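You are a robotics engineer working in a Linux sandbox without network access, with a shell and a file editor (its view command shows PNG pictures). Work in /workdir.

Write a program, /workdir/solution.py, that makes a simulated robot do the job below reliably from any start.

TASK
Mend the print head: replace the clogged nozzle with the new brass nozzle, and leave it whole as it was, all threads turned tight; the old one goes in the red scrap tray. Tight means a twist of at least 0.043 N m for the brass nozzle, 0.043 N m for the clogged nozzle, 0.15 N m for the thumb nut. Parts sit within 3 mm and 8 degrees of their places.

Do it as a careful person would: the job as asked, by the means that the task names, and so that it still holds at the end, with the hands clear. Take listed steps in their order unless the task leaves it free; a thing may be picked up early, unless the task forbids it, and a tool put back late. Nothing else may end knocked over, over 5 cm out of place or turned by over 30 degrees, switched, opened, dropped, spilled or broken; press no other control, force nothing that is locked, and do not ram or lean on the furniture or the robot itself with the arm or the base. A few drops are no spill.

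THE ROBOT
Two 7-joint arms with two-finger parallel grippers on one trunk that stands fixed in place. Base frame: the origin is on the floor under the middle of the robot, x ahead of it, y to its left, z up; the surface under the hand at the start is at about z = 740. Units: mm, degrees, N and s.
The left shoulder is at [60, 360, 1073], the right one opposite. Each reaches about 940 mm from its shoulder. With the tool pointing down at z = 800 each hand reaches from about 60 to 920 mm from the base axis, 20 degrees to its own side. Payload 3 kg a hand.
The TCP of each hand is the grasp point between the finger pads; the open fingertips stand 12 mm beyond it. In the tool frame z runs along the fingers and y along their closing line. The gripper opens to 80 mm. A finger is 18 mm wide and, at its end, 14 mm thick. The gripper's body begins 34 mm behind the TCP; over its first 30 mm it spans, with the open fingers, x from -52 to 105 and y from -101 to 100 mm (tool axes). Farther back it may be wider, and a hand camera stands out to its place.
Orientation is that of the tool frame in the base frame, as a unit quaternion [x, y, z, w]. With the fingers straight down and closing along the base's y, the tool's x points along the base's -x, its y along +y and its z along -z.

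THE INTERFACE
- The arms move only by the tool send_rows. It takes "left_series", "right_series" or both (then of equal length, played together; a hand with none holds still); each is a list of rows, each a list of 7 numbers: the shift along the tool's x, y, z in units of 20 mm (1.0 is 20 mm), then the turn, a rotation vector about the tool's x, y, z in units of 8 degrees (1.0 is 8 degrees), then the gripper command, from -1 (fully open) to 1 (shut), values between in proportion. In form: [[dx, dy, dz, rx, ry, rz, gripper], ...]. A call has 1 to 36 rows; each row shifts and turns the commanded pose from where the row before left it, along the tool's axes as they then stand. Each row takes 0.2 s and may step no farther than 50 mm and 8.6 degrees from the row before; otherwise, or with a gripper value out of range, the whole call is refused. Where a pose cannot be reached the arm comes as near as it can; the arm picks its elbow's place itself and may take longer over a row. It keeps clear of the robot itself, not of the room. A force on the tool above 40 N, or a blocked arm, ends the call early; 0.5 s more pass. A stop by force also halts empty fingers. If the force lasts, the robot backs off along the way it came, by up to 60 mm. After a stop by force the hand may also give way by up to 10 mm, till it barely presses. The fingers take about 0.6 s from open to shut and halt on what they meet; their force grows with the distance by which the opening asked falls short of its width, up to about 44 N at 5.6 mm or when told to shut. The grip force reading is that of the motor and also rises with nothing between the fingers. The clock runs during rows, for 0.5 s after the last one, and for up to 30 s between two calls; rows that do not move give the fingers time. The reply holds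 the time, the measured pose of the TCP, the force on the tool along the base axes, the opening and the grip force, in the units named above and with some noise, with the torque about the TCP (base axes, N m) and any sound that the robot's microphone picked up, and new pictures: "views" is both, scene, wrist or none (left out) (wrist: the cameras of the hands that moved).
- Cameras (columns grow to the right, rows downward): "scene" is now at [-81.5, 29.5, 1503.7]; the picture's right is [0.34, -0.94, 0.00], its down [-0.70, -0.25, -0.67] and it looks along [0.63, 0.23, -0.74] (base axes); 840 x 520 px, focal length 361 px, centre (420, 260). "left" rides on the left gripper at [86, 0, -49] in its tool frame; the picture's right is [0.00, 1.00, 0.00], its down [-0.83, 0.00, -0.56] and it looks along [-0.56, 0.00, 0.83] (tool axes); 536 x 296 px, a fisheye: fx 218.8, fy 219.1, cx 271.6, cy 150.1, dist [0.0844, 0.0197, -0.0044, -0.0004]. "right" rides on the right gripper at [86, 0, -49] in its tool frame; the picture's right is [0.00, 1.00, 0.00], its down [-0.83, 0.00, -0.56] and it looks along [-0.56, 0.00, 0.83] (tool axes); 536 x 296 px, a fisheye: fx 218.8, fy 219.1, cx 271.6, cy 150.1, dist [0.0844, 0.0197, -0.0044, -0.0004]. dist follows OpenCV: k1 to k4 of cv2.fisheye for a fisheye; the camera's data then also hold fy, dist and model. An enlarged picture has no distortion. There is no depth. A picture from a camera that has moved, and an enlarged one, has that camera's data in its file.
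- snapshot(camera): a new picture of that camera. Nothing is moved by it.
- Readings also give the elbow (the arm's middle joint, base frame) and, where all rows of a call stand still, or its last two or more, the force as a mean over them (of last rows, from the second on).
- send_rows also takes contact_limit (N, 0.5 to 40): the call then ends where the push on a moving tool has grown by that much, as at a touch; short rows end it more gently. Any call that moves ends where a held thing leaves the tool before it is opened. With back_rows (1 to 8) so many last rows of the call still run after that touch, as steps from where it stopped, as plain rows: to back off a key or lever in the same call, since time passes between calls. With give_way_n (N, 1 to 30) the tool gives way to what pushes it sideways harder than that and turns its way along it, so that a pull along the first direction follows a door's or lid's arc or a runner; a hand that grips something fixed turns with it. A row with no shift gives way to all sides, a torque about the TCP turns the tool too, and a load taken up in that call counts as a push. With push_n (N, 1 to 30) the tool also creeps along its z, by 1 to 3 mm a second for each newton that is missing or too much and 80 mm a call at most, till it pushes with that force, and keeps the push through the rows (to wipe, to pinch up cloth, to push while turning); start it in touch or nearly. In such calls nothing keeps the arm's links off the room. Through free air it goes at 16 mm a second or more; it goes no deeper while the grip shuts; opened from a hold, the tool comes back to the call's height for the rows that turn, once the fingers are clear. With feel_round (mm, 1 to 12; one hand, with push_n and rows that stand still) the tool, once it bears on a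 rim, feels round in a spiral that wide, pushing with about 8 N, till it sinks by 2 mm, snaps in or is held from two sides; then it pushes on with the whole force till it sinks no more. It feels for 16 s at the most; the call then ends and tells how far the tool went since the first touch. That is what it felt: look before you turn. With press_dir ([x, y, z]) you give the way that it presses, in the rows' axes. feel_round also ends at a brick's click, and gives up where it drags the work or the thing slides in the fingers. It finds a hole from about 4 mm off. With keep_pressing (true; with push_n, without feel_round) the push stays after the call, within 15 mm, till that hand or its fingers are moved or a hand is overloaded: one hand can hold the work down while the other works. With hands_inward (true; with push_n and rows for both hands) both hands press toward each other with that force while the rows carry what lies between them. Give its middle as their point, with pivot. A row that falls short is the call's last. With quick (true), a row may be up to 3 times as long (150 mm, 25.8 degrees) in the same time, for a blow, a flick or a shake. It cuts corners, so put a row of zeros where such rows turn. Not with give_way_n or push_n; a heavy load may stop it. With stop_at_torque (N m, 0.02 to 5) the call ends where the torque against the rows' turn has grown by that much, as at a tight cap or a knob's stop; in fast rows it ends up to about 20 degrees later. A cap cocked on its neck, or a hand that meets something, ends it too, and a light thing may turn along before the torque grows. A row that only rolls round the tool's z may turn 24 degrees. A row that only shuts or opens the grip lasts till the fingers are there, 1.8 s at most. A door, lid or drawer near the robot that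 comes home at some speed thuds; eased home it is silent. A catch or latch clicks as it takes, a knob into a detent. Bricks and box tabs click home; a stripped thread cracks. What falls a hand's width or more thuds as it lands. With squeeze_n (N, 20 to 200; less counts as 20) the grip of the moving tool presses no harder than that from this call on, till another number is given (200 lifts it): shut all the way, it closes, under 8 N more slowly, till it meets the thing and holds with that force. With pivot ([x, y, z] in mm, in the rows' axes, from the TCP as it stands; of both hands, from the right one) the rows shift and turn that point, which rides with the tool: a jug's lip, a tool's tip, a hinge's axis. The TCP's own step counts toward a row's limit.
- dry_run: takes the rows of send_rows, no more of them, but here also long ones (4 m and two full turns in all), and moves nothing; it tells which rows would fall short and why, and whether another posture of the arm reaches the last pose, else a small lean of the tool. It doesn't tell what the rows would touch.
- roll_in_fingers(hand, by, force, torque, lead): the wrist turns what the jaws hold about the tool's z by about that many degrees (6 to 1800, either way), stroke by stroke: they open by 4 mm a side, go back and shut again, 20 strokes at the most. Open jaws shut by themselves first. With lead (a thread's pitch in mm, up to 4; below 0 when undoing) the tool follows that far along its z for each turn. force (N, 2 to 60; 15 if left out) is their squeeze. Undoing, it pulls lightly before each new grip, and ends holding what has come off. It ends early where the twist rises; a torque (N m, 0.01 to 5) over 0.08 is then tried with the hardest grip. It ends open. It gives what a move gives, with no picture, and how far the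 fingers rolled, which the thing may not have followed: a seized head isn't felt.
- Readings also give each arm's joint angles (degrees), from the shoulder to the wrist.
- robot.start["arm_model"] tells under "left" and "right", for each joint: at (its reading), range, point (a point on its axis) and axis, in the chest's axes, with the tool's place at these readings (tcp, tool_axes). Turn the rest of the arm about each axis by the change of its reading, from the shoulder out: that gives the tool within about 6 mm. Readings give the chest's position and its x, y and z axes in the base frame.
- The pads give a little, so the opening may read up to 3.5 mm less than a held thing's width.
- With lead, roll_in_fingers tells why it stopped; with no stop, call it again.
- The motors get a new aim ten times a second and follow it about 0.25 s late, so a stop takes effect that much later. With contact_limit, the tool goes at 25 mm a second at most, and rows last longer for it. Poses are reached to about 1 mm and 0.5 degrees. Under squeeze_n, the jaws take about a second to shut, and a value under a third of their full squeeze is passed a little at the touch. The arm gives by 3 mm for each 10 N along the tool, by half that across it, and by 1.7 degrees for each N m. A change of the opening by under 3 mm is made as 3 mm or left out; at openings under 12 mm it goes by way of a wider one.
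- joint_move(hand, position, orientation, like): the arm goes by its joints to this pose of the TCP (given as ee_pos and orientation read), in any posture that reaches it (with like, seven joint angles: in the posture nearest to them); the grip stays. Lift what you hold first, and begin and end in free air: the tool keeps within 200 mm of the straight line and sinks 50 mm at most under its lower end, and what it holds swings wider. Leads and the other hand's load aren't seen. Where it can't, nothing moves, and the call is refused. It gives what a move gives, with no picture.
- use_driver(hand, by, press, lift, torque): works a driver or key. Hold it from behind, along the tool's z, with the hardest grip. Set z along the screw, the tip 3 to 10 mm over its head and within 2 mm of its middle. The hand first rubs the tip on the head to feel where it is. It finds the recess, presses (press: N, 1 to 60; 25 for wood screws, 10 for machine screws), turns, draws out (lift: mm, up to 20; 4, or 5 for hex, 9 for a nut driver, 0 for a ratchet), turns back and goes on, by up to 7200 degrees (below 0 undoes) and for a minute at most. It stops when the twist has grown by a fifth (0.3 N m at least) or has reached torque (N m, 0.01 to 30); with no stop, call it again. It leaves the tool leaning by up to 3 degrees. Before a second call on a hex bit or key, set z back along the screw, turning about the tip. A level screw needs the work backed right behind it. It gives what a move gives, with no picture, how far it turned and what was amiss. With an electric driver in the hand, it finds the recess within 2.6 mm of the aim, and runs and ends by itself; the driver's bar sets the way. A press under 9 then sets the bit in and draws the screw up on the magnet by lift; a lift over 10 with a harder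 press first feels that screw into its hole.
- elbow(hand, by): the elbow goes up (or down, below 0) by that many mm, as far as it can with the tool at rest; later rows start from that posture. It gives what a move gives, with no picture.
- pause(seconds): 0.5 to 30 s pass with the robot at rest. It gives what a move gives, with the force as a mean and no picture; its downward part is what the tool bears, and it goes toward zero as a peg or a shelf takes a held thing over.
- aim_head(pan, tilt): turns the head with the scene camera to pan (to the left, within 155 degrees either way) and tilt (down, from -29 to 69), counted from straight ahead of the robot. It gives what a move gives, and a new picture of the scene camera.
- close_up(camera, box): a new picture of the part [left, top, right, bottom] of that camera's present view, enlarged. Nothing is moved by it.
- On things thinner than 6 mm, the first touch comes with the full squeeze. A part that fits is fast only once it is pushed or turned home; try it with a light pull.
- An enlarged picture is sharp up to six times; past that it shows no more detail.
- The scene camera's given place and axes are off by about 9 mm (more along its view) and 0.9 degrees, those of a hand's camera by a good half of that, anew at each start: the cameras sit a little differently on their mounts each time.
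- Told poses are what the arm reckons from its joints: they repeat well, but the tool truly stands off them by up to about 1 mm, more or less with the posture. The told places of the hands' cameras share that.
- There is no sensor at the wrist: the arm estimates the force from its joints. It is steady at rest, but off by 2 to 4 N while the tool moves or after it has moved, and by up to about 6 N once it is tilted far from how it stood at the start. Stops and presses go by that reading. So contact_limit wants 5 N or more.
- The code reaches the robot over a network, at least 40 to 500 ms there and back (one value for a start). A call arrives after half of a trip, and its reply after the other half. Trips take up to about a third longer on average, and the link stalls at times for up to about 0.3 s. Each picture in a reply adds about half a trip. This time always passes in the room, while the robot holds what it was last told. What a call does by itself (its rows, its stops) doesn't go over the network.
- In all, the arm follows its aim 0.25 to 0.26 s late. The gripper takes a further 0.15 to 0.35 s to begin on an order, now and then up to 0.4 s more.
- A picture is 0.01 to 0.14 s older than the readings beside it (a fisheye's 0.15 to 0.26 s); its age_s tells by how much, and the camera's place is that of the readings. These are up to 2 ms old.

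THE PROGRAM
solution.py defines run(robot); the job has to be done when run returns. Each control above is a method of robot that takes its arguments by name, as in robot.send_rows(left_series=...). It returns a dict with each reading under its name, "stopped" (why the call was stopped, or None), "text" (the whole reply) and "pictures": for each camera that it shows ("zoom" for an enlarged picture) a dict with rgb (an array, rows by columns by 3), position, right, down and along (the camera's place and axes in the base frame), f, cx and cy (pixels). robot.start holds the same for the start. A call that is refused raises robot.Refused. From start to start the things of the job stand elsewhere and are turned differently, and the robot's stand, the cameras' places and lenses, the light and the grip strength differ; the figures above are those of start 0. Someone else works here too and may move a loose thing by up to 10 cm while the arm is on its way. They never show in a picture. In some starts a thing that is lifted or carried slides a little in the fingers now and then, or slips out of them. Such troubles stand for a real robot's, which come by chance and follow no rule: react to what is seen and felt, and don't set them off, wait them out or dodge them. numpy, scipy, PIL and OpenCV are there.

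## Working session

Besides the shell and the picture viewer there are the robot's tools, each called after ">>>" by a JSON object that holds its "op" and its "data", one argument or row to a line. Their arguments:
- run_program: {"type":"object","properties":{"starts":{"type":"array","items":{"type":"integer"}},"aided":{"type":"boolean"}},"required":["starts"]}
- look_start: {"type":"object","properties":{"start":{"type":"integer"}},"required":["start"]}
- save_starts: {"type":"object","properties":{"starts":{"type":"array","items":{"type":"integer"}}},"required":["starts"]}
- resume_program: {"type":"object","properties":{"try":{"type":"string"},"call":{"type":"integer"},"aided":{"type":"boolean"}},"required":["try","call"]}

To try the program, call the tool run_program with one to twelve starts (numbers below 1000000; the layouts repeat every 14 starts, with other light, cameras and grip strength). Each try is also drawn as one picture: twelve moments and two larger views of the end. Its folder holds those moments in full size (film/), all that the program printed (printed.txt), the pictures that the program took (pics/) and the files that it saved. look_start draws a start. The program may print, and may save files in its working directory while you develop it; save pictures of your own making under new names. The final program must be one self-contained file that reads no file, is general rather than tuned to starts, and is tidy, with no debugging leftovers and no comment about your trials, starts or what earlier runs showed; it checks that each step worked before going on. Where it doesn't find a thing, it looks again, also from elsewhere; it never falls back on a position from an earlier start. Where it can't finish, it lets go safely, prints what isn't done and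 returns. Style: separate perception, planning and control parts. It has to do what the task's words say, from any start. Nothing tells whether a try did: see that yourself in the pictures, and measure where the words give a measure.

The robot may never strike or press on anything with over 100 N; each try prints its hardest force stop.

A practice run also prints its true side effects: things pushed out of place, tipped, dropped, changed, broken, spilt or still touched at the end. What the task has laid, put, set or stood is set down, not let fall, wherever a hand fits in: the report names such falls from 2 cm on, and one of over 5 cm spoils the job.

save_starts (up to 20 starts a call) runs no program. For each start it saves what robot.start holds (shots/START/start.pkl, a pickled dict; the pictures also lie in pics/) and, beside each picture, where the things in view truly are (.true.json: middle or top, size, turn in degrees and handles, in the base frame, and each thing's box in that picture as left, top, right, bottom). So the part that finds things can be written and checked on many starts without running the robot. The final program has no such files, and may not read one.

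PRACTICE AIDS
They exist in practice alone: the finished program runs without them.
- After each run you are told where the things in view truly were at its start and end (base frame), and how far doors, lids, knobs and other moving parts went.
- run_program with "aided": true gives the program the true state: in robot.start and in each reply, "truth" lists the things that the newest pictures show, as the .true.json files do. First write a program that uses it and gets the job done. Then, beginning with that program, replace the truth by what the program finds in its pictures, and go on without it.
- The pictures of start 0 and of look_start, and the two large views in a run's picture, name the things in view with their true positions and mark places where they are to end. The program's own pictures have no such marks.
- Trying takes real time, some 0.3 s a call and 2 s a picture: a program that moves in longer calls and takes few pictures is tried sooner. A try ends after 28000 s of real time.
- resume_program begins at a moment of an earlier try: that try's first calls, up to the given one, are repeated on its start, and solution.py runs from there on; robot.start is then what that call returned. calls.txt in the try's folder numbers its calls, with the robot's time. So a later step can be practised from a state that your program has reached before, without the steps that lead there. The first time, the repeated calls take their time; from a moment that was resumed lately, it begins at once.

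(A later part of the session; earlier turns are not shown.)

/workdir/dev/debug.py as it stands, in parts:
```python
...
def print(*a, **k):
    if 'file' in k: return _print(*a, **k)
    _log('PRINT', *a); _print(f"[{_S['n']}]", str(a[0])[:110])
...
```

```bash
cd /workdir && cat src/e_job.py
```

```text
# ======================================================================================================================
# THE JOB
# ======================================================================================================================

ATTEMPTS = 6
TAKEN_OFF, FITTED = (NUT, DUCT, SOCK, OLD_NOZZLE), (NEW_NOZZLE, SOCK, DUCT, NUT)


class Job:
    def __init__(self, robot):
        self.robot, self.room = robot, Room(TABLE_HEIGHT)
        self.hands = [Hand(robot, side, self.room) for side in ("left", "right")]   # the one that mends comes first
        self.busy = None        # the hand that is out at the table
        self.misfits = []       # parts found to stand proud of their seats
        self.blocked = []       # tool poses that a hand could not get down to
        self.shaded = None      # the pose of a thing that did not show from close by, but proved to be there

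    def steps(self):
        return [("find the print head", self.find_head), ("measure the print head", self.measure_head),
                ("find the tray and the brass nozzle", partial(self.recall, TRAY, NEW_NOZZLE)),
                *((f"take off the {kind.name}", partial(self.take_off, kind)) for kind in TAKEN_OFF),
                *((f"fit the {kind.name}", partial(self.put_on, kind)) for kind in FITTED),
                ("check the clogged nozzle in the tray", self.check_tray)]

    def run(self):
        steps = self.steps()
        while steps and self.insist(steps[0][1]):
            steps.pop(0)
        self.insist(self.withdraw)
        print("Not done: " + "; ".join(name for name, _ in steps) if steps else "The print head is mended.")

    def insist(self, step):
        """Try a step till it works. Whatever goes wrong in it, the hands must not be left in the work."""
        for attempt in range(ATTEMPTS):
            try:
                if attempt:
                    self.back_off()
                    self.take_stock()
                step()
                return True
            except Exception as setback:
                print(f"Setback: {setback!s}" if isinstance(setback, Setback) else f"Setback: {setback!r}")
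        return False

    def back_off(self):
        hand = self.busy
        if hand and not hand.load and hand.order < 20:
            hand.open(max(hand.opening + 12, 26))
        if hand and hand.pose[2, 3] < self.room.table + 200:
            hand.rise(35)

    def use(self, hand):
        """Make this hand the one at the table."""
        if self.busy not in (None, hand):
            self.busy.park()
        self.busy = hand
        if hand.mount is None:
            self.calibrate(hand)
        return hand

    def go(self, hand, options):
        option = hand.choose(options)
        if option:
            hand.travel(option)
        return option is not None

    def withdraw(self):
        if self.busy and self.busy.load:
            self.put_aside(self.busy)
        if self.busy:
            self.busy.park()

    # ---- finding things ----

    def find_head(self):
        """Look for the print head; where the camera looks past a hand, once more with that hand swung aside."""
        first_pan, tilt = self.robot.start["head pan, tilt"]
        for pan, swing in itertools.product(np.clip(first_pan + np.array((0, -35, 35, -70, 70)), -120, 120), (0, 30)):
            for hand in self.hands:
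                outward = np.sign(hand.chain.shoulder[1])
                hand.park(outward * swing if outward * pan > 15 else 0)
            picture = self.robot.aim_head(pan=float(pan), tilt=tilt)["pictures"]["scene"]
            wide, level = View(picture), self.room.table + HEAD.middle[2]
            for pixel in blobs(wide, HEAD, level, wide.hidden())[:3]:
                part = zoom_box(picture, moved(inv(wide.eye), wide.on_level(pixel, level)), 3.5)
                close = View(self.robot.close_up(camera="scene", box=part)["pictures"]["zoom"])
                quality, head = best(search(close, HEAD, self.room.table, tries=2))
                if quality > 0.3:
                    self.set_head(head)
                    self.find_leaflet(wide)
                    return
        raise Setback("the print head is not to be seen")

    def set_head(self, pose):
        self.room.table = pose[2, 3]
        self.room.places[HEAD] = shift(*at(pose)) @ turn(z=azimuth(pose[:3, 0]))
        self.room.places.update({kind: self.room.seat(kind) for kind in TAKEN_OFF})

    def find_leaflet(self, view):
        """Where the leaflet stands. Until it is seen, all the space behind the print head is kept clear of."""
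        room, head = self.room, self.room.places[HEAD]
        guess = room.places.setdefault(LEAFLET, head @ shift(y=-100) @ turn(z=-90))
        hits = search(view, LEAFLET, room.table, lambda point: length(point - at(head)) < 550)
        quality, pose = best([refine(view, LEAFLET, guess, reach=25), *hits])
        if quality > SURE:
            room.places[LEAFLET] = pose

    def calibrate(self, hand):
        for lookout in LOOKOUTS:
            if self.go(hand, lookouts(self.room, hand.chain, *lookout)):
                hand.pad_view = hand.look(at(hand.pose), 1.8)
                mount, quality = calibrate_on_pads(hand.pad_view)
                if quality > 0.6:
                    hand.mount = mount
                    return
        raise Setback(f"the {hand.side} camera does not make out its fingers")

    def use_best_hand(self):
        self.hands.sort(key=lambda hand: effort(self.room, hand.chain, hand.joints))
        return self.use(self.hands[0])

    def measure_head(self):
        """Look at the print head from above, then from all round, which also gives the camera's mount exactly."""
        hand, room = self.use_best_hand(), self.room
        for lookout in LOOKOUTS:
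            self.go(hand, lookouts(room, hand.chain, *lookout))
            quality, head = best(search(hand.look(moved(room.places[HEAD], (0, 0, 70)), 3), HEAD, room.table, tries=2))
            if quality > 0.3:
                break
        else:
            raise Setback("the hand's camera does not make out the print head")
        self.set_head(head)
        self.look_over(hand)
        hand = self.use_best_hand()
        views = [hand.look(moved(room.seat(DUCT), DUCT.middle), 2.6)
                 for side in (170, 80, -10, -100) if self.go(hand, lookouts(room, hand.chain, CLOSE_OVER, side))]
        mount, head, nut_yaw, quality = calibrate_on_head(hand.pad_view, views, hand.mount, room.places[HEAD])
        if len(views) < 2 or quality < 0.5:
            raise Setback("the views of the print head do not agree")
        hand.mount = mount
        self.set_head(head)
        room.places[NUT] = room.seat(NUT) @ turn(z=nut_yaw)

    def look_over(self, hand):
        """See from the front where the table is bare, and where the leaflet and the holder stand."""
        room = self.room
        self.go(hand, lookouts(room, hand.chain, *LOOKOUTS[0]))
        view = hand.look(moved(room.places[HEAD], (0, 0, 55)), 1.5)
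        room.map = TableMap(view, room.places[HEAD])
        self.find_leaflet(view)
        hits = search(view, HOLDER, room.table, room.is_about, room.screens(HOLDER))
        if hits and hits[0][0] > SURE:
            room.places[HOLDER] = hits[0][1]

    def recall(self, *kinds):
        """Get ready to work with some things: lay down any other, and look for those that have been lost."""
        if self.busy.load not in (None, *kinds):
            self.put_aside(self.busy)
        for kind in kinds:
            if kind not in self.room.places and self.busy.load is not kind:
                self.find(kind)

    def take_stock(self):
        """See whether the loose things are still where they were; one that has been moved may be in the way."""
        if self.room.loose() and self.go(self.busy, lookouts(self.room, self.busy.chain, *LOOKOUTS[0])):
            for kind in self.room.loose():
                with suppress(Setback):
                    self.locate(self.busy, kind)

    def scan(self, hand, kind, point, zoom):
        """The best (quality, pose) of a thing on the table in a view round a point. Likely spots get a closer look."""
        room, hits = self.room, []
        others = room.screens(kind)
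        view, level = hand.look(point, zoom), room.table + moved(kind.rests[0][0], kind.middle)[2]
        spots = [view.on_level(pixel, level) for pixel in blobs(view, kind, level, view.hidden(others))[:40]]
        for spot in [spot for spot in spots if room.is_about(spot)][:3]:
            if best(hits)[0] < 0.6:
                hits += search(hand.look_at(kind, spot), kind, room.floor_at(spot),
                               lambda point: length(point - spot) < 15 + kind.radius, others, 2)
                hits = [hit for hit in hits if room.has_room_for(kind, hit[1])]
        return best(hits)

    def find(self, kind):
        """Look for a thing from one place after another. If no view is sure of it, the likeliest one is believed."""
        hand, room, hits = self.busy, self.room, []
        room.places.pop(kind, None)
        for lookout in LOOKOUTS:
            if best(hits)[0] > SURE or not self.go(hand, lookouts(room, hand.chain, *lookout)):
                continue
            if kind.seat is not None and self.look_at_seat(hand, kind) is not None:
                return
            for aside, height, zoom in ((0, 55, 1.5), (-230, 0, 2.2), (230, 0, 2.2)):
                point = moved(room.places[HEAD], (lookout[0][0] + aside, 0, height))
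                if best(hits)[0] <= SURE:
                    hits.append(self.scan(hand, kind, point, zoom))
        quality, pose = best(hits)
        if quality < LIKELY:
            raise Setback(f"the {kind.name} is not to be seen")
        room.places[kind] = pose

    def find_again(self, kind):
        """Look for a thing that does not show in its place, unless that has just been done and it was there."""
        last, shaded, self.shaded = self.room.places[kind], self.shaded, None
        if last is not shaded:
            self.find(kind)
            if is_near(self.room.places[kind], last, 6, 20):
                self.shaded = self.room.places[kind]

    def look_at_seat(self, hand, kind):
        """How high above its seat a part is seen. Where it is not seen there, it counts as lost."""
        seat = self.room.seat(kind)
        height, quality = on_seat(hand.look_at(kind, moved(seat, kind.middle)), kind, seat)
        self.room.places.pop(kind, None)
        if quality < SURE:
            return None
        self.room.places[kind] = seat @ shift(z=height)
        return height

    def inspect_seat(self, hand, kind):
        """The same, from other sides too if need be: a part does not show against a thing of its own colour."""
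        height = self.look_at_seat(hand, kind)
        for side in (90, 0, 180):
            if height is None and self.go(hand, lookouts(self.room, hand.chain, CLOSE_OVER, side)):
                height = self.look_at_seat(hand, kind)
        return height

    def locate(self, hand, kind, again=True):
        """Look at a thing on the table; again if it is off the view's middle, and for it if it is no longer there."""
        if kind not in self.room.places:
            return self.find(kind)
        room, last = self.room, self.room.places[kind]
        middle, others = moved(last, kind.middle), room.screens(kind)
        view = hand.look_at(kind, middle)
        hits = [refine(view, kind, last, others=others, reach=4)]
        if best(hits)[0] < 0.7:
            hits += search(view, kind, room.table if kind is TRAY else room.floor_at(middle), room.is_about, others, 2)
        quality, pose = best((quality - 0.1 * (angle_between(hit[:3, 2], last[:3, 2]) > 120), hit)
                             for quality, hit in hits if room.has_room_for(kind, hit))
        if quality < LIKELY or quality < SURE and not is_near(pose, last, 3, 10):
            return self.find_again(kind)
        if kind is SOCK and stands(pose) and stands(last):      # it is round, so its heading can only be remembered
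            pose = put_at(last, at(pose))
        room.places[kind] = pose
        if again and length(moved(pose, kind.middle) - middle) > 20:
            self.locate(hand, kind, False)

    # ---- handling things ----

    def approach(self, hand, plan, look):
        """Hover over the option that plan() gives; look() and plan anew while that changes. None if there is none."""
        option = plan()
        for _ in range(5):
            if option is None:
                return None
            hand.travel(option)
            look()
            option = plan()
            jaws_fit = option and (hand.load or abs(option.opening - hand.order) < 3)
            if jaws_fit and is_near(hand.pose, option.hover, 6, 8):
                hand.settle(option.hover)
                return option
        raise Setback("the thing keeps changing its place")

    def descend(self, hand, kind, options):
        """Bring the open hand down to a thing on the table by one of options(its pose). Returns which, if any."""
        def suits(option):
            tried = any(is_near(option.pose, pose, 5, 20) for pose in self.blocked)
            return not tried and self.room.is_clear(option.pose, jaw_balls(option.opening), [kind])

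        def plan():
            if self.room.is_on_head(kind):
                return None
            return hand.choose(options(self.room.places[kind]), [kind], suits=suits)

        option = plan() and self.approach(self.use(hand), plan, partial(self.locate, hand, kind))
        if option:
            left = hand.lower(option.pose, 2)
            if left > 3.5:
                self.blocked.append(option.pose)
                raise Setback(f"the hand meets something on its way down to the {kind.name}")
            if left > 0.8:
                hand.rise(0.5)
        return option

    def pick(self, hand, kind, grips):
        """Take a thing from the table with one of the given grips. Returns whether the hand has such a grip."""
        option = self.descend(hand, kind, partial(grips, self.room, kind))
        if option:
            hand.close(kind, self.room.places[kind])
            hand.rise(option.rise)
        return option is not None

    def pick_anyhow(self, kind, hands):
        """Take a thing from the table with any grip of any of the hands. Returns the hand that has it, if one has."""
        ways = itertools.product((any_grips, tight_grips), hands)
        return next((hand for grips, hand in ways if self.pick(hand, kind, grips)), None)

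    def fetch(self, kind, hands):
        """Take a thing from the table, and make room for that if need be. Returns the hand that has it."""
        for _ in range(4):
            hand = self.pick_anyhow(kind, hands)
            if hand:
                return hand
            if any(self.pick_anyhow(other, hands) for other in self.room.neighbours(kind)):
                self.put_aside(self.busy, self.hands[0])
            elif not any(self.sweep(hand, kind) for hand in hands):
                break
        self.room.places.pop(kind, None)
        raise Setback(f"no hand can get at the {kind.name}")

    def sweep(self, hand, kind):
        """Push a thing out of a tight place. Returns whether the hand has such a stroke."""
        pose = self.room.places[kind]
        strokes, middle = sweeps(self.room, hand.chain, kind, pose), moved(pose, kind.middle)
        option = self.descend(hand, kind, lambda seen: strokes if length(moved(seen, kind.middle) - middle) < 4 else [])
        if option:
            hand.send(hand.steps([option.target], 2), contact_limit=2 * hand.TOUCH)
            hand.rise(option.rise)
            self.room.places[kind] = shift(*0.8 * (at(option.target) - at(option.pose))) @ self.room.places[kind]
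            self.locate(hand, kind)
        return option is not None

    def set_down(self, hand, plan, look=lambda: None):
        """Set the held thing down where plan() says. Returns whether there is such a place."""
        kind = hand.load
        option = self.approach(hand, plan, lambda: (hand.check_load(), look()))
        if option is None:
            return False
        if hand.lower(shift(z=-1.5) @ option.pose, 4) > 14:
            raise Setback(f"something is in the way of the {kind.name}")
        self.room.places[kind] = settled(self.room, kind, hand.pose @ hand.held)
        hand.open(min(80, max(option.opening, hand.opening + 10)))
        hand.rise(HOVER)
        return True

    def put_aside(self, hand, taker=None):
        """Set the held thing on the table; if a taker is named, best so that this hand gets a good grip on it there."""
        room, kind = self.room, hand.load

        def suits(option):
            return taker.choose(mounting_grips(taker.chain, room, kind, option.target)) is not None

        def plan():
            options = table_placings(room, kind, hand.held, (taker or hand).chain.shoulder)
            right_way_up = [option for option in options if kind in NOZZLES or stands(option.target)]
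            return taker and hand.choose(right_way_up, suits=suits) or hand.choose(options)

        if not self.set_down(hand, plan):
            raise Setback(f"there is no room for the {kind.name}")

    def take_off(self, kind):
        """Take a part off the print head and put it away."""
        self.recall(kind)
        if self.room.is_on_head(kind):
            self.pull_off(self.use(self.hands[0]), kind)
        if kind is OLD_NOZZLE:
            self.scrap()
        elif self.busy.load:
            self.put_aside(self.busy)

    def hover_over_seat(self, hand, kind):
        """Bring the open hand over a part on the print head. Returns the option to grip it with."""
        pose = put_at(self.room.places[kind], at(self.room.seat(kind)))
        option = hand.choose(top_grips(self.room, kind, pose), PARTS)
        if option is None:
            raise Setback(f"the {kind.name} is out of reach")
        hand.travel(option)
        return option

    def reach_down(self, hand, kind):
        option = self.hover_over_seat(hand, kind)
        hand.settle(option.hover)
        if hand.lower(option.pose, 1.5) > 2.5:
            raise Setback(f"the hand meets something on its way down to the {kind.name}")
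        hand.settle(option.pose)

    def pull_off(self, hand, kind):
        self.reach_down(hand, kind)
        grip = inv(hand.pose) @ self.room.seat(kind) @ shift(z=0.7 * kind.thread)
        if kind.thread and not hand.unscrew(moved(self.room.seat(kind), (0, 0, kind.grip))):
            raise Setback(f"the {kind.name} has not come off its thread")
        hand.close(kind, hand.pose @ grip)
        hand.rise(kind.entry + 12, 3)
        hand.check_load()

    def scrap(self):
        """Lay the clogged nozzle in the tray; by way of the table and the other hand if this one does not reach."""
        room = self.room
        self.recall(TRAY, OLD_NOZZLE)
        for _ in range(3):
            if not self.busy.load:
                if room.is_in_tray(moved(room.places[OLD_NOZZLE], OLD_NOZZLE.middle)):
                    return
                tray = at(room.places[TRAY])
                self.fetch(OLD_NOZZLE, sorted(self.hands, key=lambda hand: length(tray - hand.chain.shoulder)))
            hand = self.busy
            if not self.set_down(hand, lambda: hand.choose(tray_placings(room, OLD_NOZZLE, hand.held)),
                                 partial(self.locate, hand, TRAY)):
                self.put_aside(hand, self.hands[1 - self.hands.index(hand)])
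            self.locate(hand, OLD_NOZZLE)
        raise Setback("the clogged nozzle does not get to the tray")

    def put_on(self, kind):
        """Bring a part to its seat and make it fast."""
        room, hand = self.room, self.hands[0]
        grips = partial(mounting_grips, hand.chain)
        self.recall(kind)
        for _ in range(4):
            if room.is_on_head(kind):
                break
            if (hand.load or not self.busy.load and self.pick(hand, kind, grips)) and self.seat(hand, kind):
                break
            carrier = self.busy if self.busy.load else self.fetch(kind, self.hands)
            self.put_aside(carrier, hand)
            self.locate(carrier, kind)
        else:
            raise Setback(f"the {kind.name} does not come to lie in a way that lets it be fitted")
        self.fasten(self.use(hand), kind)

    def seat(self, hand, kind):
        """Lower the held part onto its seat, or leave it at the start of its thread. Returns whether it got there."""
        def plan():
            return hand.choose(seatings(self.room, kind, hand.held), PARTS)

        option = hand.check_load() and self.approach(hand, plan, hand.check_load)
        if not option:
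            return False
        way_in = kind.entry - kind.thread
        hand.settle(shift(z=way_in + 3) @ option.pose, 0.4)
        left = hand.lower(shift(z=-1) @ option.pose, 3, 2)
        if left > 4.5:
            in_bore = kind in NOZZLES and left < way_in - 4
            hand.push(8, **{} if in_bore else {"feel_round": 4})
        miss = at(hand.pose) - at(option.pose)
        if miss[2] > 3.5 or length(miss[:2]) > 3.5:
            hand.rise(option.rise - miss[2])
            return False
        if kind.thread:
            hand.open(option.opening)
            self.room.places[kind] = option.target
            hand.rise(HOVER)
        return True

    def fasten(self, hand, kind):
        """Screw or press a part home, and see that it is."""
        room, seat, height = self.room, self.room.seat(kind), 0
        if not hand.load:
            self.hover_over_seat(hand, kind)
            height = self.inspect_seat(hand, kind)
            if height is None:
                raise Setback(f"the {kind.name} has not stayed on the print head")
            self.reach_down(hand, kind)
        if not kind.thread:
            if not hand.load:
                hand.close(kind, room.places[kind])
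            hand.push(25 if kind is SOCK else 8)
            room.places[kind] = seat
        elif not hand.tighten(moved(seat, (0, 0, kind.grip)), min(height, kind.thread), kind.torque):
            raise Setback(f"the {kind.name} has not come tight")
        if kind is NEW_NOZZLE:
            hand.nip_up()
        hand.open(max(hand.opening, 2 * kind.radius + 12))
        hand.rise(HOVER)
        height = self.inspect_seat(hand, kind)
        if height is None or height > 1.5:
            self.misfits.append(kind)
            if height and self.misfits.count(kind) == 2:
                self.pull_off(hand, kind)
            raise Setback(f"the {kind.name} is not down on its seat")

    def check_tray(self):
        room = self.room
        self.recall(TRAY, OLD_NOZZLE)
        if not self.busy.load:
            tray = moved(inv(room.places[HEAD]), at(room.places[TRAY]))
            self.go(self.busy, lookouts(room, self.busy.chain, tray + (0, -20, 215), 90))
            for kind in (TRAY, OLD_NOZZLE):
                self.locate(self.busy, kind)
        self.scrap()


def run(robot):
    Job(robot).run()
```

```bash
cd /workdir && sed -n 205,244p runs/055_start219/calls.txt | cut -c1-260; cat src/d_ctrl.py
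```

```text
205 535.4 s send_rows
206 537.0 s send_rows
207 538.4 s send_rows
208 540.2 s send_rows
209 540.2 s close_up
210 576.6 s send_rows
211 578.3 s send_rows
212 579.1 s send_rows
213 580.7 s send_rows
214 580.8 s close_up
215 584.3 s send_rows
216 590.3 s send_rows
217 591.7 s send_rows
218 592.5 s send_rows
219 597.5 s send_rows
220 601.9 s send_rows
221 602.0 s close_up
222 610.6 s send_rows
223 611.6 s send_rows
224 613.3 s joint_move
225 619.3 s send_rows
226 620.1 s send_rows
227 621.1 s send_rows
228 621.2 s close_up
229 628.3 s send_rows
230 629.1 s send_rows
231 629.9 s send_rows
232 630.7 s send_rows
233 631.7 s send_rows
234 631.8 s close_up
235 640.8 s send_rows
236 643.6 s send_rows
237 644.6 s send_rows
238 644.7 s close_up
239 646.6 s send_rows
240 648.6 s send_rows
241 650.4 s send_rows
242 652.1 s send_rows
243 653.9 s send_rows
244 659.5 s elbow


# ======================================================================================================================
# CONTROL: one arm with its gripper and camera
# ======================================================================================================================

class Setback(Exception):
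    """A step has not worked. The job takes stock and tries it again."""


class Hand:
    STRIDE, SWING = 26.0, 7.0       # the longest row in free air
    TOUCH = 6.0                     # N, what counts as a touch
    TURNS = 16                      # more than any thread has
    FOLDED = (0, -45, 0, 150, 0, 75, 0)

    def __init__(self, robot, side, room):
        self.robot, self.side, self.room = robot, side, room
        self.chain = Chain(robot.start, side)
        self.read(robot.start)
        self.lens = robot.start["pictures"][side]
        self.camera = inv(self.pose) @ camera_pose(self.lens)
        self.order = self.opening           # the opening asked for
        self.mount = self.pad_view = None   # the camera's error, once it is known, and the view that told it
        self.load = self.held = None        # what the hand holds, and that thing's pose in the tool's frame

    def read(self, reply):
        self.pose = shift(*reply[f"{self.side}_ee_pos"])
        self.pose[:3, :3] = Rotation.from_quat(reply[f"{self.side}_orientation"]).as_matrix()
        self.joints = np.array(reply[f"{self.side}_joint angles"], float)
        self.opening = reply[f"{self.side}_gripper_width"]

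    def send(self, steps, **options):
        """Play steps, which are poses in the tool's frame. Returns the last reply."""
        rows = [[*(at(step) / 20).tolist(), *(turn_of(step) / 8).tolist(), float(np.clip(1 - self.order / 40, -1, 1))]
                for step in steps]
        for first in range(0, len(rows), 36):
            reply = self.robot.send_rows(**{f"{self.side}_series": rows[first:first + 36]}, **options)
            self.read(reply)
            if self.load and (self.opening < 2 or "left the tool" in (reply["stopped"] or "")):
                kind, self.load = self.load, None
                raise Setback(f"the {kind.name} has slipped out of the fingers")
            if reply["stopped"]:
                break
        return reply

    def steps(self, poses, stride):
        """The steps through poses, with a halt at each corner, which the arm would otherwise cut."""
        steps, course = [], np.zeros(3)
        for first, last in zip([self.pose, *poses], poses):
            leg = at(last) - at(first)
            if length(leg) > 3:
                if length(course) and angle_between(leg, course) > 35:
                    steps.append(np.eye(4))
                course = leg
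            count = max(length(leg) / stride, length(turn_of(inv(first) @ last)) / self.SWING)
            stations = [between(first, last, share) for share in np.linspace(0, 1, 2 + int(count))]
            steps += [inv(a) @ b for a, b in zip(stations, stations[1:]) if not is_near(a, b, 0.02, 0.01)]
        return steps or [np.eye(4)]

    def follow(self, poses, stride=STRIDE):
        """Go through poses in free air."""
        stopped = self.send(self.steps(poses, stride))["stopped"]
        if stopped:
            raise Setback(f"the {self.side} arm was stopped: {stopped}")

    def settle(self, goal, within=0.7):
        """Get exactly to a pose nearby. The joints overshoot small steps, so these are made short."""
        for _ in range(4):
            if is_near(self.pose, goal, within, 0.3):
                return
            self.follow([between(self.pose, goal, 0.65) if is_near(self.pose, goal, 2, 1) else goal], 10)
        if not is_near(self.pose, goal, 2.5, 1.5):
            raise Setback(f"the {self.side} arm has not reached its pose")

    def choose(self, options, without=(), **wishes):
        return choose(self.room, self.chain, self.joints, options, without, **wishes)

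    def travel(self, option):
        """Go to the pose above an option, clear of things. An empty hand narrows at the start and widens at the end."""
        opening = self.order if self.load else option.opening
        if is_near(self.pose, option.hover, 2, 1) and self.order == opening:
            return
        self.order = min(self.order, opening)
        if np.abs(self.joints[1:3]).min() > 27 and not is_near(self.pose, option.hover, 30, 20):
            self.read(self.robot.elbow(hand=self.side, by=300))
        balls = travel_balls(self.opening if self.load else self.order, self.load, self.held)
        poses = route(self.room, self.chain, self.pose, self.joints, option.hover, option.joints, balls)
        if poses:
            self.follow(poses)
        if not poses or not is_near(self.pose, option.hover, 10, 3):
            self.swing_over(option)
        self.settle(option.hover, 1.0)
        self.order = opening
        self.send([np.eye(4)] * 2)

    def swing_over(self, option):
        """Change the arm's posture by its joints, high above the things and drawn back from them."""
        def aloft(pose):
            outward = at(pose) - self.chain.shoulder
            place = self.chain.shoulder + min(length(outward[:2]), 480) * heading(azimuth(outward))
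            return put_at(pose, np.r_[place[:2], self.room.table + 300])

        def climbed(pose):
            return shift(z=max(0, self.room.table + 170 - pose[2, 3])) @ pose

        self.follow([climbed(self.pose), aloft(self.pose)])
        self.move_joints(aloft(option.hover), option.joints)
        self.follow([climbed(option.hover), option.hover])

    def move_joints(self, goal, like):
        like = self.chain.solve([goal], [like])[0][0]
        reply = self.robot.joint_move(hand=self.side, position=at(goal).tolist(), like=like.tolist(),
                                      orientation=Rotation.from_matrix(goal[:3, :3]).as_quat().tolist())
        self.read(reply)
        if reply["stopped"]:
            raise Setback(f"the {self.side} arm was stopped: {reply['stopped']}")

    def park(self, swing=0):
        """Fold the arm, swung to the left by an angle. The last part goes by the joints: rows swing the elbow out."""
        if self.pose[2, 3] < self.room.table + 280:
            halfway = drawn_back(self.chain, azimuth(at(self.pose) - self.chain.shoulder), 480)
            self.travel(Option(0, halfway, 80, 0, self.chain.postures([halfway], self.joints)[0][0]))
        goal = drawn_back(self.chain, swing, 310)
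        if not is_near(self.pose, goal, 10, 3):
            self.move_joints(goal, self.FOLDED)

    def rise(self, height, stride=6):
        self.follow([shift(z=height) @ self.pose], stride)

    def lower(self, goal, slack, stride=4):
        """Go to a pose below, slowly at the end, or as far as a touch allows. Returns the height left to go.

        The force reading jumps as the arm starts off, so a touch more than slack above the goal is felt for twice."""
        touched = np.inf
        for _ in range(8):
            left = self.pose[2, 3] - goal[2, 3]
            station, pace = (shift(z=5) @ goal, stride) if left > 6.5 else (goal, 1.2)
            stopped = self.send(self.steps([station], pace), contact_limit=self.TOUCH)["stopped"]
            left = self.pose[2, 3] - goal[2, 3]
            if stopped and (left < slack or left > touched - 1.5) or not stopped and station is goal:
                break
            touched = left if stopped else np.inf
        return left

    def push(self, force, **options):
        """Press straight down for a moment, then ease off."""
        down = (self.pose[:3, :3].T @ -UP).tolist()
        self.send([np.eye(4)] * 8, push_n=force, press_dir=down, **options)
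        self.send([np.eye(4)] * 6, push_n=1, press_dir=down)

    def open(self, opening):
        self.order, self.load = opening, None
        self.send([np.eye(4)])

    def close(self, kind, pose):
        """Shut the jaws on a thing that is at the given pose."""
        self.order = 0
        self.send([np.eye(4)], squeeze_n=kind.squeeze)
        if self.opening < 2:
            raise Setback(f"the jaws have missed the {kind.name}")
        self.take(kind, pose)

    def take(self, kind, pose):
        held = inv(self.pose) @ pose
        self.load, self.held = kind, shift(y=-moved(held, kind.middle)[1]) @ held
        self.room.places.pop(kind, None)

    def roll(self, way, place, **options):
        """Give what is between the jaws one turn, in (1) or out (-1). Returns why that stopped, if it did.

        The wrist is first wound back and centred over the place, so that the strokes need no swing of the elbow."""
        angle = self.chain.roll_to_start(self.joints, way)
        count = int(abs(angle) / 15)
        if count:
            self.send([np.eye(4)] + [turn(z=15 * np.sign(angle))] * count)
        self.settle(pointing(place, azimuth(self.pose[:3, 0])), 1.0)
        reply = self.robot.roll_in_fingers(hand=self.side, by=360 * way, lead=PITCH * way, force=26, **options)
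        self.read(reply)
        return reply["stopped"] or ""

    def unscrew(self, place):
        """Undo the part between the open jaws. Returns whether it has come off, and is in the jaws."""
        for _ in range(self.TURNS):
            stopped = self.roll(-1, place)
            if stopped:
                return "come off" in stopped and "still held" in stopped
        return False

    def tighten(self, place, height, torque):
        """Screw in the part between the open jaws from a height. Returns whether it stood the torque twice running."""
        stood = False
        for count in range(self.TURNS):
            stopped = self.roll(1, place + UP * max(height - count * PITCH, 0.7), torque=torque)
            if stopped and (stood or "rose to the torque" not in stopped):
                return "rose to the torque" in stopped
            stood = bool(stopped)
        return False

    def nip_up(self):
        """Twist a small tight part till the fingers slip on it, since a new grip may have eased it by a few degrees."""
        opening, self.order = self.order, 0
        self.send([np.eye(4)], squeeze_n=30)
        self.send([turn(z=3)] * 10 + [np.eye(4)] * 2)
        self.open(opening)

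    def look(self, point, zoom):
        part = zoom_box(self.lens, moved(inv(self.pose @ self.camera), point), zoom)
        picture = self.robot.close_up(camera=self.side, box=part)["pictures"]["zoom"]
        return View(picture, self.pose, self.opening, np.zeros(6) if self.mount is None else self.mount)

    def look_at(self, kind, point):
        """A view of a point, enlarged to suit the thing that is expected there."""
        distance = length(point - at(self.pose @ self.camera))
        return self.look(point, float(np.clip(2.5 * distance / (90 + 1.9 * kind.radius), 1.5, 6)))

    def check_load(self):
        """See how the held thing sits in the fingers. Returns whether it is known well enough to be fitted."""
        view = self.look_at(self.load, moved(self.pose @ self.held, self.load.middle))
        self.held, firm = in_hand(view, self.load, self.held)
        return firm
```

```bash
cd /workdir && ls runs/055_start219/pics | grep png | sed -n 38,50p; python - <<'E'
import cv2, numpy as np, glob
fs=sorted(glob.glob('runs/055_start219/pics/2[2-7]*_zoom.png'))
print(fs)
ims=[cv2.resize(cv2.imread(f),(400,300)) for f in fs[:9]]
for im,f in zip(ims,fs): cv2.putText(im,f.split('/')[-1][:3],(5,25),0,0.8,(255,255,0),2)
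while len(ims)<9: ims.append(ims[0]*0)
cv2.imwrite('pics/s219.png',np.vstack([np.hstack(ims[i:i+3]) for i in (0,3,6)]))
E
```

```text
230_zoom.png
231_zoom.png
238_zoom.png
244_zoom.png
251_zoom.png
259_zoom.png
265_zoom.png
270_zoom.png
288_zoom.png
289_zoom.png
290_zoom.png
291_zoom.png
292_zoom.png
['runs/055_start219/pics/225_zoom.png', 'runs/055_start219/pics/230_zoom.png', 'runs/055_start219/pics/231_zoom.png', 'runs/055_start219/pics/238_zoom.png', 'runs/055_start219/pics/244_zoom.png', 'runs/055_start219/pics/251_zoom.png', 'runs/055_start219/pics/259_zoom.png', 'runs/055_start219/pics/265_zoom.png', 'runs/055_start219/pics/270_zoom.png']
```

View /workdir/pics/s219.png

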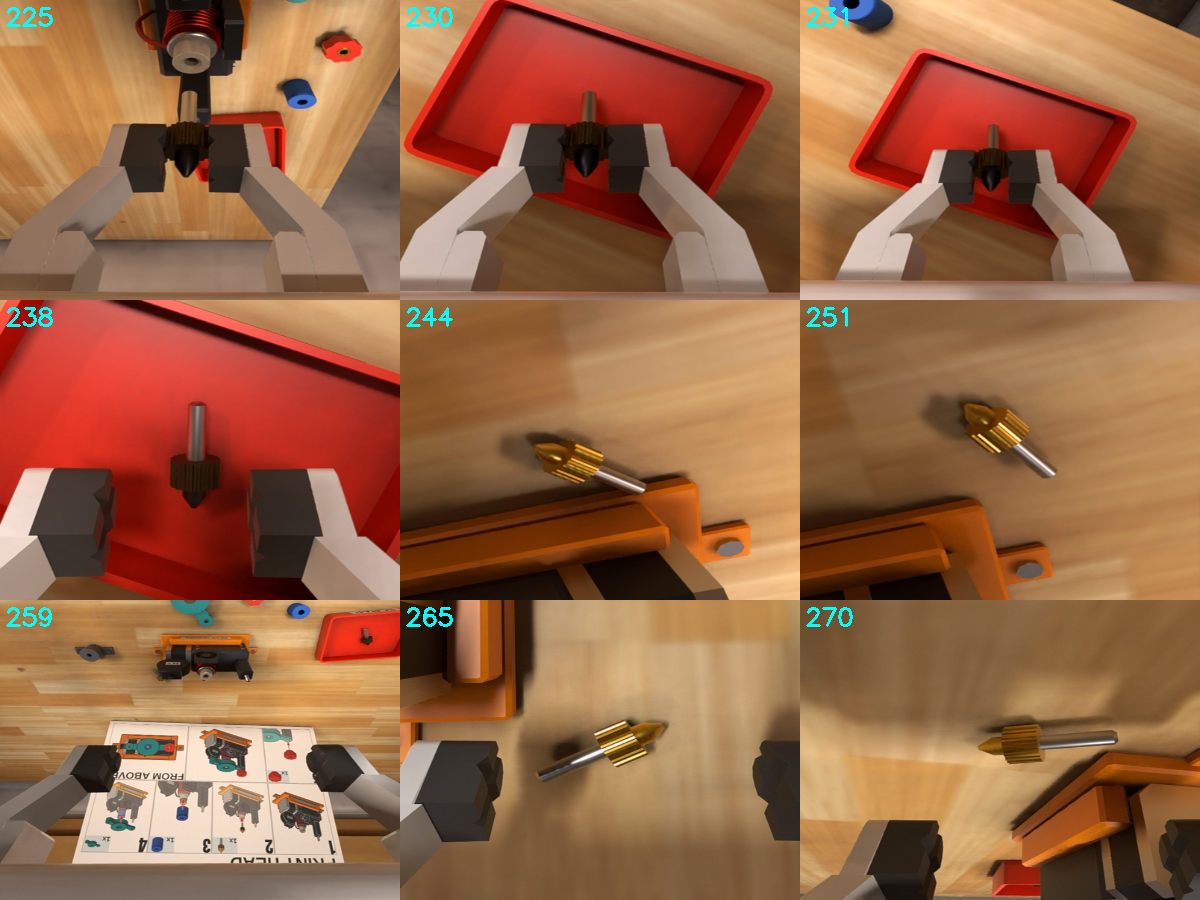

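```bash
cd /workdir && cat build.sh; cat dev/debug.py; cat dev/mkres.py; cat dev/tr.sh; cat dev/res.py | cut -c1-200 | head -60
```

```text
#!/bin/bash
cd /workdir
if [ "$1" = final ]; then cat src/[a-e]*.py > solution.py; else cat src/[a-e]*.py dev/debug.py $1 > solution.py; fi
python -m py_compile solution.py && wc -l solution.py; python -m pyflakes solution.py 2>/dev/null | head


# ---------------- development wrapper (not part of the final program) ----------------
import pickle, time, traceback, functools
np.set_printoptions(precision=1, suppress=True, linewidth=200)
_LOG = open('trace.txt', 'w'); _S = dict(n=0, t=0.0, depth=0, truth={}); _REC = []
def _log(*a):
    print(f"{_S['n']:4d} {_S['t']:6.1f} " + ' ' * _S['depth'] + ' '.join(str(x) for x in a), file=_LOG, flush=True)
def _fmt(v):
    if isinstance(v, Kind): return v.name.split()[0] if 'noz' in v.name else v.name.split()[-1]
    if isinstance(v, Hand): return v.side
    if isinstance(v, View): return f'pic{getattr(v, "n", 0)}'
    if isinstance(v, Option): return f'<c{v.cost:.1f} {_tool(v.pose)} w{v.opening:.0f} q{None if v.joints is None else v.joints.round().astype(int).tolist()}>'.replace(', ', ',')
    if isinstance(v, np.ndarray) and v.shape == (4, 4): return f'{at(v)}z{(v[:3, 2] * 100).round().astype(int)}y{azimuth(v[:3, 0]):.0f}'
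    if isinstance(v, np.ndarray): return str(v) if v.size < 10 else '[..]'
    if isinstance(v, (float, np.floating)): return f'{v:.2f}'
    if isinstance(v, (list, tuple)): return '(' + ' '.join(_fmt(x) for x in v[:4]) + ')' if not (len(v) and isinstance(v[0], np.ndarray) and v[0].ndim == 2 and v[0].shape[1] == 3) else '..'
    if callable(v): return getattr(v, '__name__', '.')
    return str(v)
def _tool(T):
    side = azimuth(T[:3, 1]) + 90
    return f"{at(T)} s{(side + 180) % 360 - 180:.0f} l{np.degrees(np.arctan2(T[:3, 2] @ heading(side), -T[2, 2])):.0f}"
class _Robot:
    def __init__(s, r): s.r = r; s.start = r.start; s.Refused = r.Refused
    def __getattr__(s, name):
        def call(**k):
            try: r = getattr(s.r, name)(**k)
            except s.r.Refused as e:
                _log('REFUSED', name, e); raise
            _S['n'] += 1; _S['t'] = r.get('time', _S['t'])
            for t in r.get('truth', ()):
                if 'centre' in t: _S['truth'][t['name']] = (t, _S['n'])
            side = k.get('hand') or ('left' if 'left_series' in k else 'right' if 'right_series' in k else None)
            if side:
                rows = k.get(side + '_series', ()); T = shift(*r[side + '_ee_pos']); T[:3, :3] = Rotation.from_quat(r[side + '_orientation']).as_matrix()
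                known = ('left', 'right', 'chest', 'head', 'time', 'stops so far', 'text', 'pictures', 'truth')
                extra = {a: b for a, b in r.items() if not a.startswith(known) and b is not None}
                _log('.', name[:4], side[0], len(rows), {a: (b if not isinstance(b, list) else '..') for a, b in k.items() if 'series' not in a and a != 'hand'} or '', _tool(T), 'w', r[side + '_gripper_width'], 'F', np.array(r[side + '_contact_force']),
                     np.round(r[side + '_joint angles']).astype(int) if len(rows) > 12 or not rows else '', (str(extra.get('stopped', '')).split('):')[-1][:60] + ' ' + str({a: b for a, b in extra.items() if not a.startswith('stopped')})[:120]) if extra else '')
            return r
        return call
def _wrap(owner, name, pre=False, rec=False):
    f = owner[name] if isinstance(owner, dict) else getattr(owner, name)
    @functools.wraps(f)
    def g(*a, **k):
        args = ' '.join(_fmt(x) for x in a if not isinstance(x, (Job, Room)) and not (isinstance(x, list) and x and isinstance(x[0], Option)))
        if pre: _log('>', name, args)
        _S['depth'] += 1; t0 = time.process_time()
        try: r = f(*a, **k)
        except Exception as e:
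            _S['depth'] -= 1; _log('!', name, repr(e)[:200], '' if isinstance(e, Setback) else traceback.format_exc()[-400:]); raise
        _S['depth'] -= 1
        if not pre or r is not None: _log('=', name, '' if pre else args, '->', _fmt(r), f'{time.process_time() - t0:.1f}s' if time.process_time() - t0 > 1 and not pre else '')
        if rec and isinstance(a[0], View):
            _REC.append(dict(f=name, n=a[0].n, tool=a[0].tool, opening=a[0].opening, mount=a[0].m, kind=getattr(a[1], 'name', None) if len(a) > 1 else None,
                             arg=[x for x in a[2:] if isinstance(x, (np.ndarray, float))], res=r if name != 'search' else r[:3]))
            t = _S['truth'].get(_REC[-1]['kind'])
            if t and t[1] == _S['n']:
                _REC[-1]['truth'] = t[0]
                pose = a[0].tool @ r[0] if name == 'in_hand' else r[0][1] if name == 'search' and r else None
                _log('   truth', t[0]['centre'], 'yaw', t[0]['yaw'], 'tilt', t[0]['tilt'], '' if pose is None else f'mine {moved(pose, (a[1].corners.min(0) + a[1].corners.max(0)) / 2)} tilt {angle_between(pose[:3, 2], UP):.1f}', f"intool {moved(inv(a[0].tool), t[0]['centre'])}" if name == 'in_hand' else '')
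        return r
    owner.__setitem__(name, g) if isinstance(owner, dict) else setattr(owner, name, g)
_vinit = View.__init__
def _vi(s, picture, tool=None, opening=None, mount=np.zeros(6)):
    _vinit(s, picture, tool, opening, mount); s.n = _S['n'] + 1; s.m = mount
View.__init__ = _vi
for _n in [n for n in vars(Job) if not n.startswith('_') and n not in ('steps', 'run', 'insist', 'use', 'go', 'find_leaflet', 'set_head', 'approach', 'look_at_seat', 'recall') and callable(getattr(Job, n))]: _wrap(Job, _n, pre=True)
for _n in ('swing_over',): _wrap(Hand, _n, pre=True)
for _n in ('choose', 'lower'): _wrap(Hand, _n)
for _n in ('search', 'in_hand', 'on_seat', 'calibrate_on_pads'): _wrap(globals(), _n, rec=True)
for _n in ('calibrate_on_head', 'effort'): _wrap(globals(), _n)
def _dump(tag, **k):
    room = _S['job'].room
    pickle.dump(dict(k, table=room.table, places={a.name: b for a, b in room.places.items()}, map=room.map and vars(room.map),
                     hands={h.side: dict(pose=h.pose, joints=h.joints, opening=h.opening, load=getattr(h.load, 'name', None), held=h.held, mount=h.mount) for h in _S['job'].hands}), open(f"dump_{_S['n']}_{tag}.pkl", 'wb'))
_ji = Job.__init__
def _jinit(s, robot): _ji(s, robot); _S['job'] = s; pickle.dump({a: b for a, b in robot.start.items() if a != 'pictures'}, open('start.pkl', 'wb'))
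Job.__init__ = _jinit
_route = route
def route(room, chain, *a):
    r = _route(room, chain, *a)
    if r is None: _log('ROUTE NONE'); _dump('route', args=a, side='left' if chain.shoulder[1] > 0 else 'right')
    return r
_si = Setback.__init__
def _sinit(s, *a): _si(s, *a); _dump('setback')
Setback.__init__ = _sinit
_loc = Job.locate
_la = Hand.look_at
def _look_at(s, *a):
    _S['view'] = _la(s, *a); return _S['view']
Hand.look_at = _look_at
def _locate(s, hand, kind, *a):
    prior = s.room.places.get(kind); r = _loc(s, hand, kind, *a); v = _S['view']
    if kind in s.room.places: _REC.append(dict(f='locate', n=v.n, tool=v.tool, opening=v.opening, mount=v.m, kind=kind.name, arg=[prior], res=s.room.places[kind], truth=_S['truth'].get(kind.name, [None])[0]))
    pass; _log('   located', _fmt(s.room.places.get(kind)), 'truth', *([_S['truth'][kind.name][0][k] for k in ('centre', 'yaw', 'tilt')] if kind.name in _S['truth'] else ())); return r
Job.locate = _locate
_print = print
def print(*a, **k):
    if 'file' in k: return _print(*a, **k)
    _log('PRINT', *a); _print(f"[{_S['n']}]", str(a[0])[:110])
_run = run
def run(robot):
    try:
        _run(_Robot(robot))
    except Exception:
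        _log(traceback.format_exc()); _print(traceback.format_exc()[-500:])
    finally:
        pickle.dump(_REC, open('rec.pkl', 'wb')); _print('calls', _S['n'], 'time', _S['t'], 'cpu', round(time.process_time()))
"""mkres.py run dumpfile 'code' -> dev/res.py: resume harness"""
import sys,pickle,base64,zlib,numpy as np
run,dump,code=sys.argv[1:4]; s=int(run.split('start')[1])
d=pickle.load(open(f'/workdir/runs/{run}/{dump}','rb')); st=pickle.load(open(f'/workdir/runs/{run}/start.pkl','rb'))
import json
st['pictures']={}
for side in ('left','right'):
    p=json.load(open(f'/workdir/runs/{run}/pics/000_{side}.json')); p={k:np.array(v) if isinstance(v,list) else v for k,v in p.items()}; p['rgb']=np.zeros((296,536,3),'uint8'); st['pictures'][side]=p
blob=base64.b64encode(zlib.compress(pickle.dumps((d,st)))).decode()
open('/workdir/dev/res.py','w').write(f'''
def _run(robot):
    import base64, zlib
    d, st = pickle.loads(zlib.decompress(base64.b64decode("{blob}")))
    now, robot.start = robot.start, st
    job = Job(robot); room = job.room; K = {{k.name: k for k in (NEW_NOZZLE, OLD_NOZZLE, NUT, SOCK, DUCT, TRAY, HOLDER, LEAFLET, HEAD)}}
    room.table = d['table']; room.places = {{K[a]: b for a, b in d['places'].items()}}; room.map = TableMap.__new__(TableMap); vars(room.map).update(d['map'])
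    for h in job.hands:
        x = d['hands'][h.side]; h.read(now); h.mount = x['mount']; h.load = K.get(x['load']); h.held = x['held']; h.order = 0 if h.load else h.opening
    job.hands.sort(key=lambda h: list(d['hands']).index(h.side)); job.busy = min(job.hands, key=lambda h: length(at(h.pose) - at(room.places[HEAD])))
    {code}
''')
#!/bin/bash
# tr.sh run from to [a]: compact trace
f=/workdir/runs/$1/trace.txt
if [ "$4" = a ]; then g='^$'; else g=' \. send\|= choose\|> locate\|   truth'; fi
awk -v a=$2 -v b=$3 '$1>=a && $1<=b' $f | grep -v "$g" | sed -E "s/^ *([0-9]+) +[0-9.]+/\1/; s/\{'contact_limit': 6.0\}/CL/; s/the force on the tool changed by as much as was asked.*/TOUCH/; s/\[ +/[/g; s/([0-9.]) +([-0-9])/\1 \2/g; s/ +$//; s/ +\]/]/g; s/is_about \.\. 2//" | cut -c1-${W:-170}

def _run(robot):
    import base64, zlib
    d, st = pickle.loads(zlib.decompress(base64.b64decode("eJzt3QucVtP6wPGpme4J6VRuGcctTnVKceTETOtFlHI7OvxFppqaSTVz5oJcjkI3xiXenIhIueQuIVQzQqELkRO5VihKRYhw+u/nfd897Xb7svY778y8M/2+n7OPZua97r3Xs9d61tprj
    now, robot.start = robot.start, st
    job = Job(robot); room = job.room; K = {k.name: k for k in (NEW_NOZZLE, OLD_NOZZLE, NUT, SOCK, DUCT, TRAY, HOLDER, LEAFLET, HEAD)}
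    room.table = d['table']; room.places = {K[a]: b for a, b in d['places'].items()}; room.map = TableMap.__new__(TableMap); vars(room.map).update(d['map'])
    for h in job.hands:
        x = d['hands'][h.side]; h.read(now); h.mount = x['mount']; h.load = K.get(x['load']); h.held = x['held']; h.order = 0 if h.load else h.opening
    job.hands.sort(key=lambda h: list(d['hands']).index(h.side)); job.busy = min(job.hands, key=lambda h: length(at(h.pose) - at(room.places[HEAD])))
    h = job.hands[0]; job.busy = h
    o = h.choose(mounting_grips(h.chain, room, NEW_NOZZLE, room.places[NEW_NOZZLE]), [NEW_NOZZLE]); h.order = o.opening
    poses = route(room, h.chain, h.pose, h.joints, o.hover, o.joints, travel_balls(h.order, None, None)); steps = h.steps(poses, h.STRIDE); P = h.pose
    def snap():
        r = robot.snapshot(camera="left"); _log("T", r.get("time"), [(t["centre"], t["yaw"], t["tilt"]) for t in r["truth"] if "brass" in t["name"]])
    h.send(steps)
    for i in range(8): snap()
```

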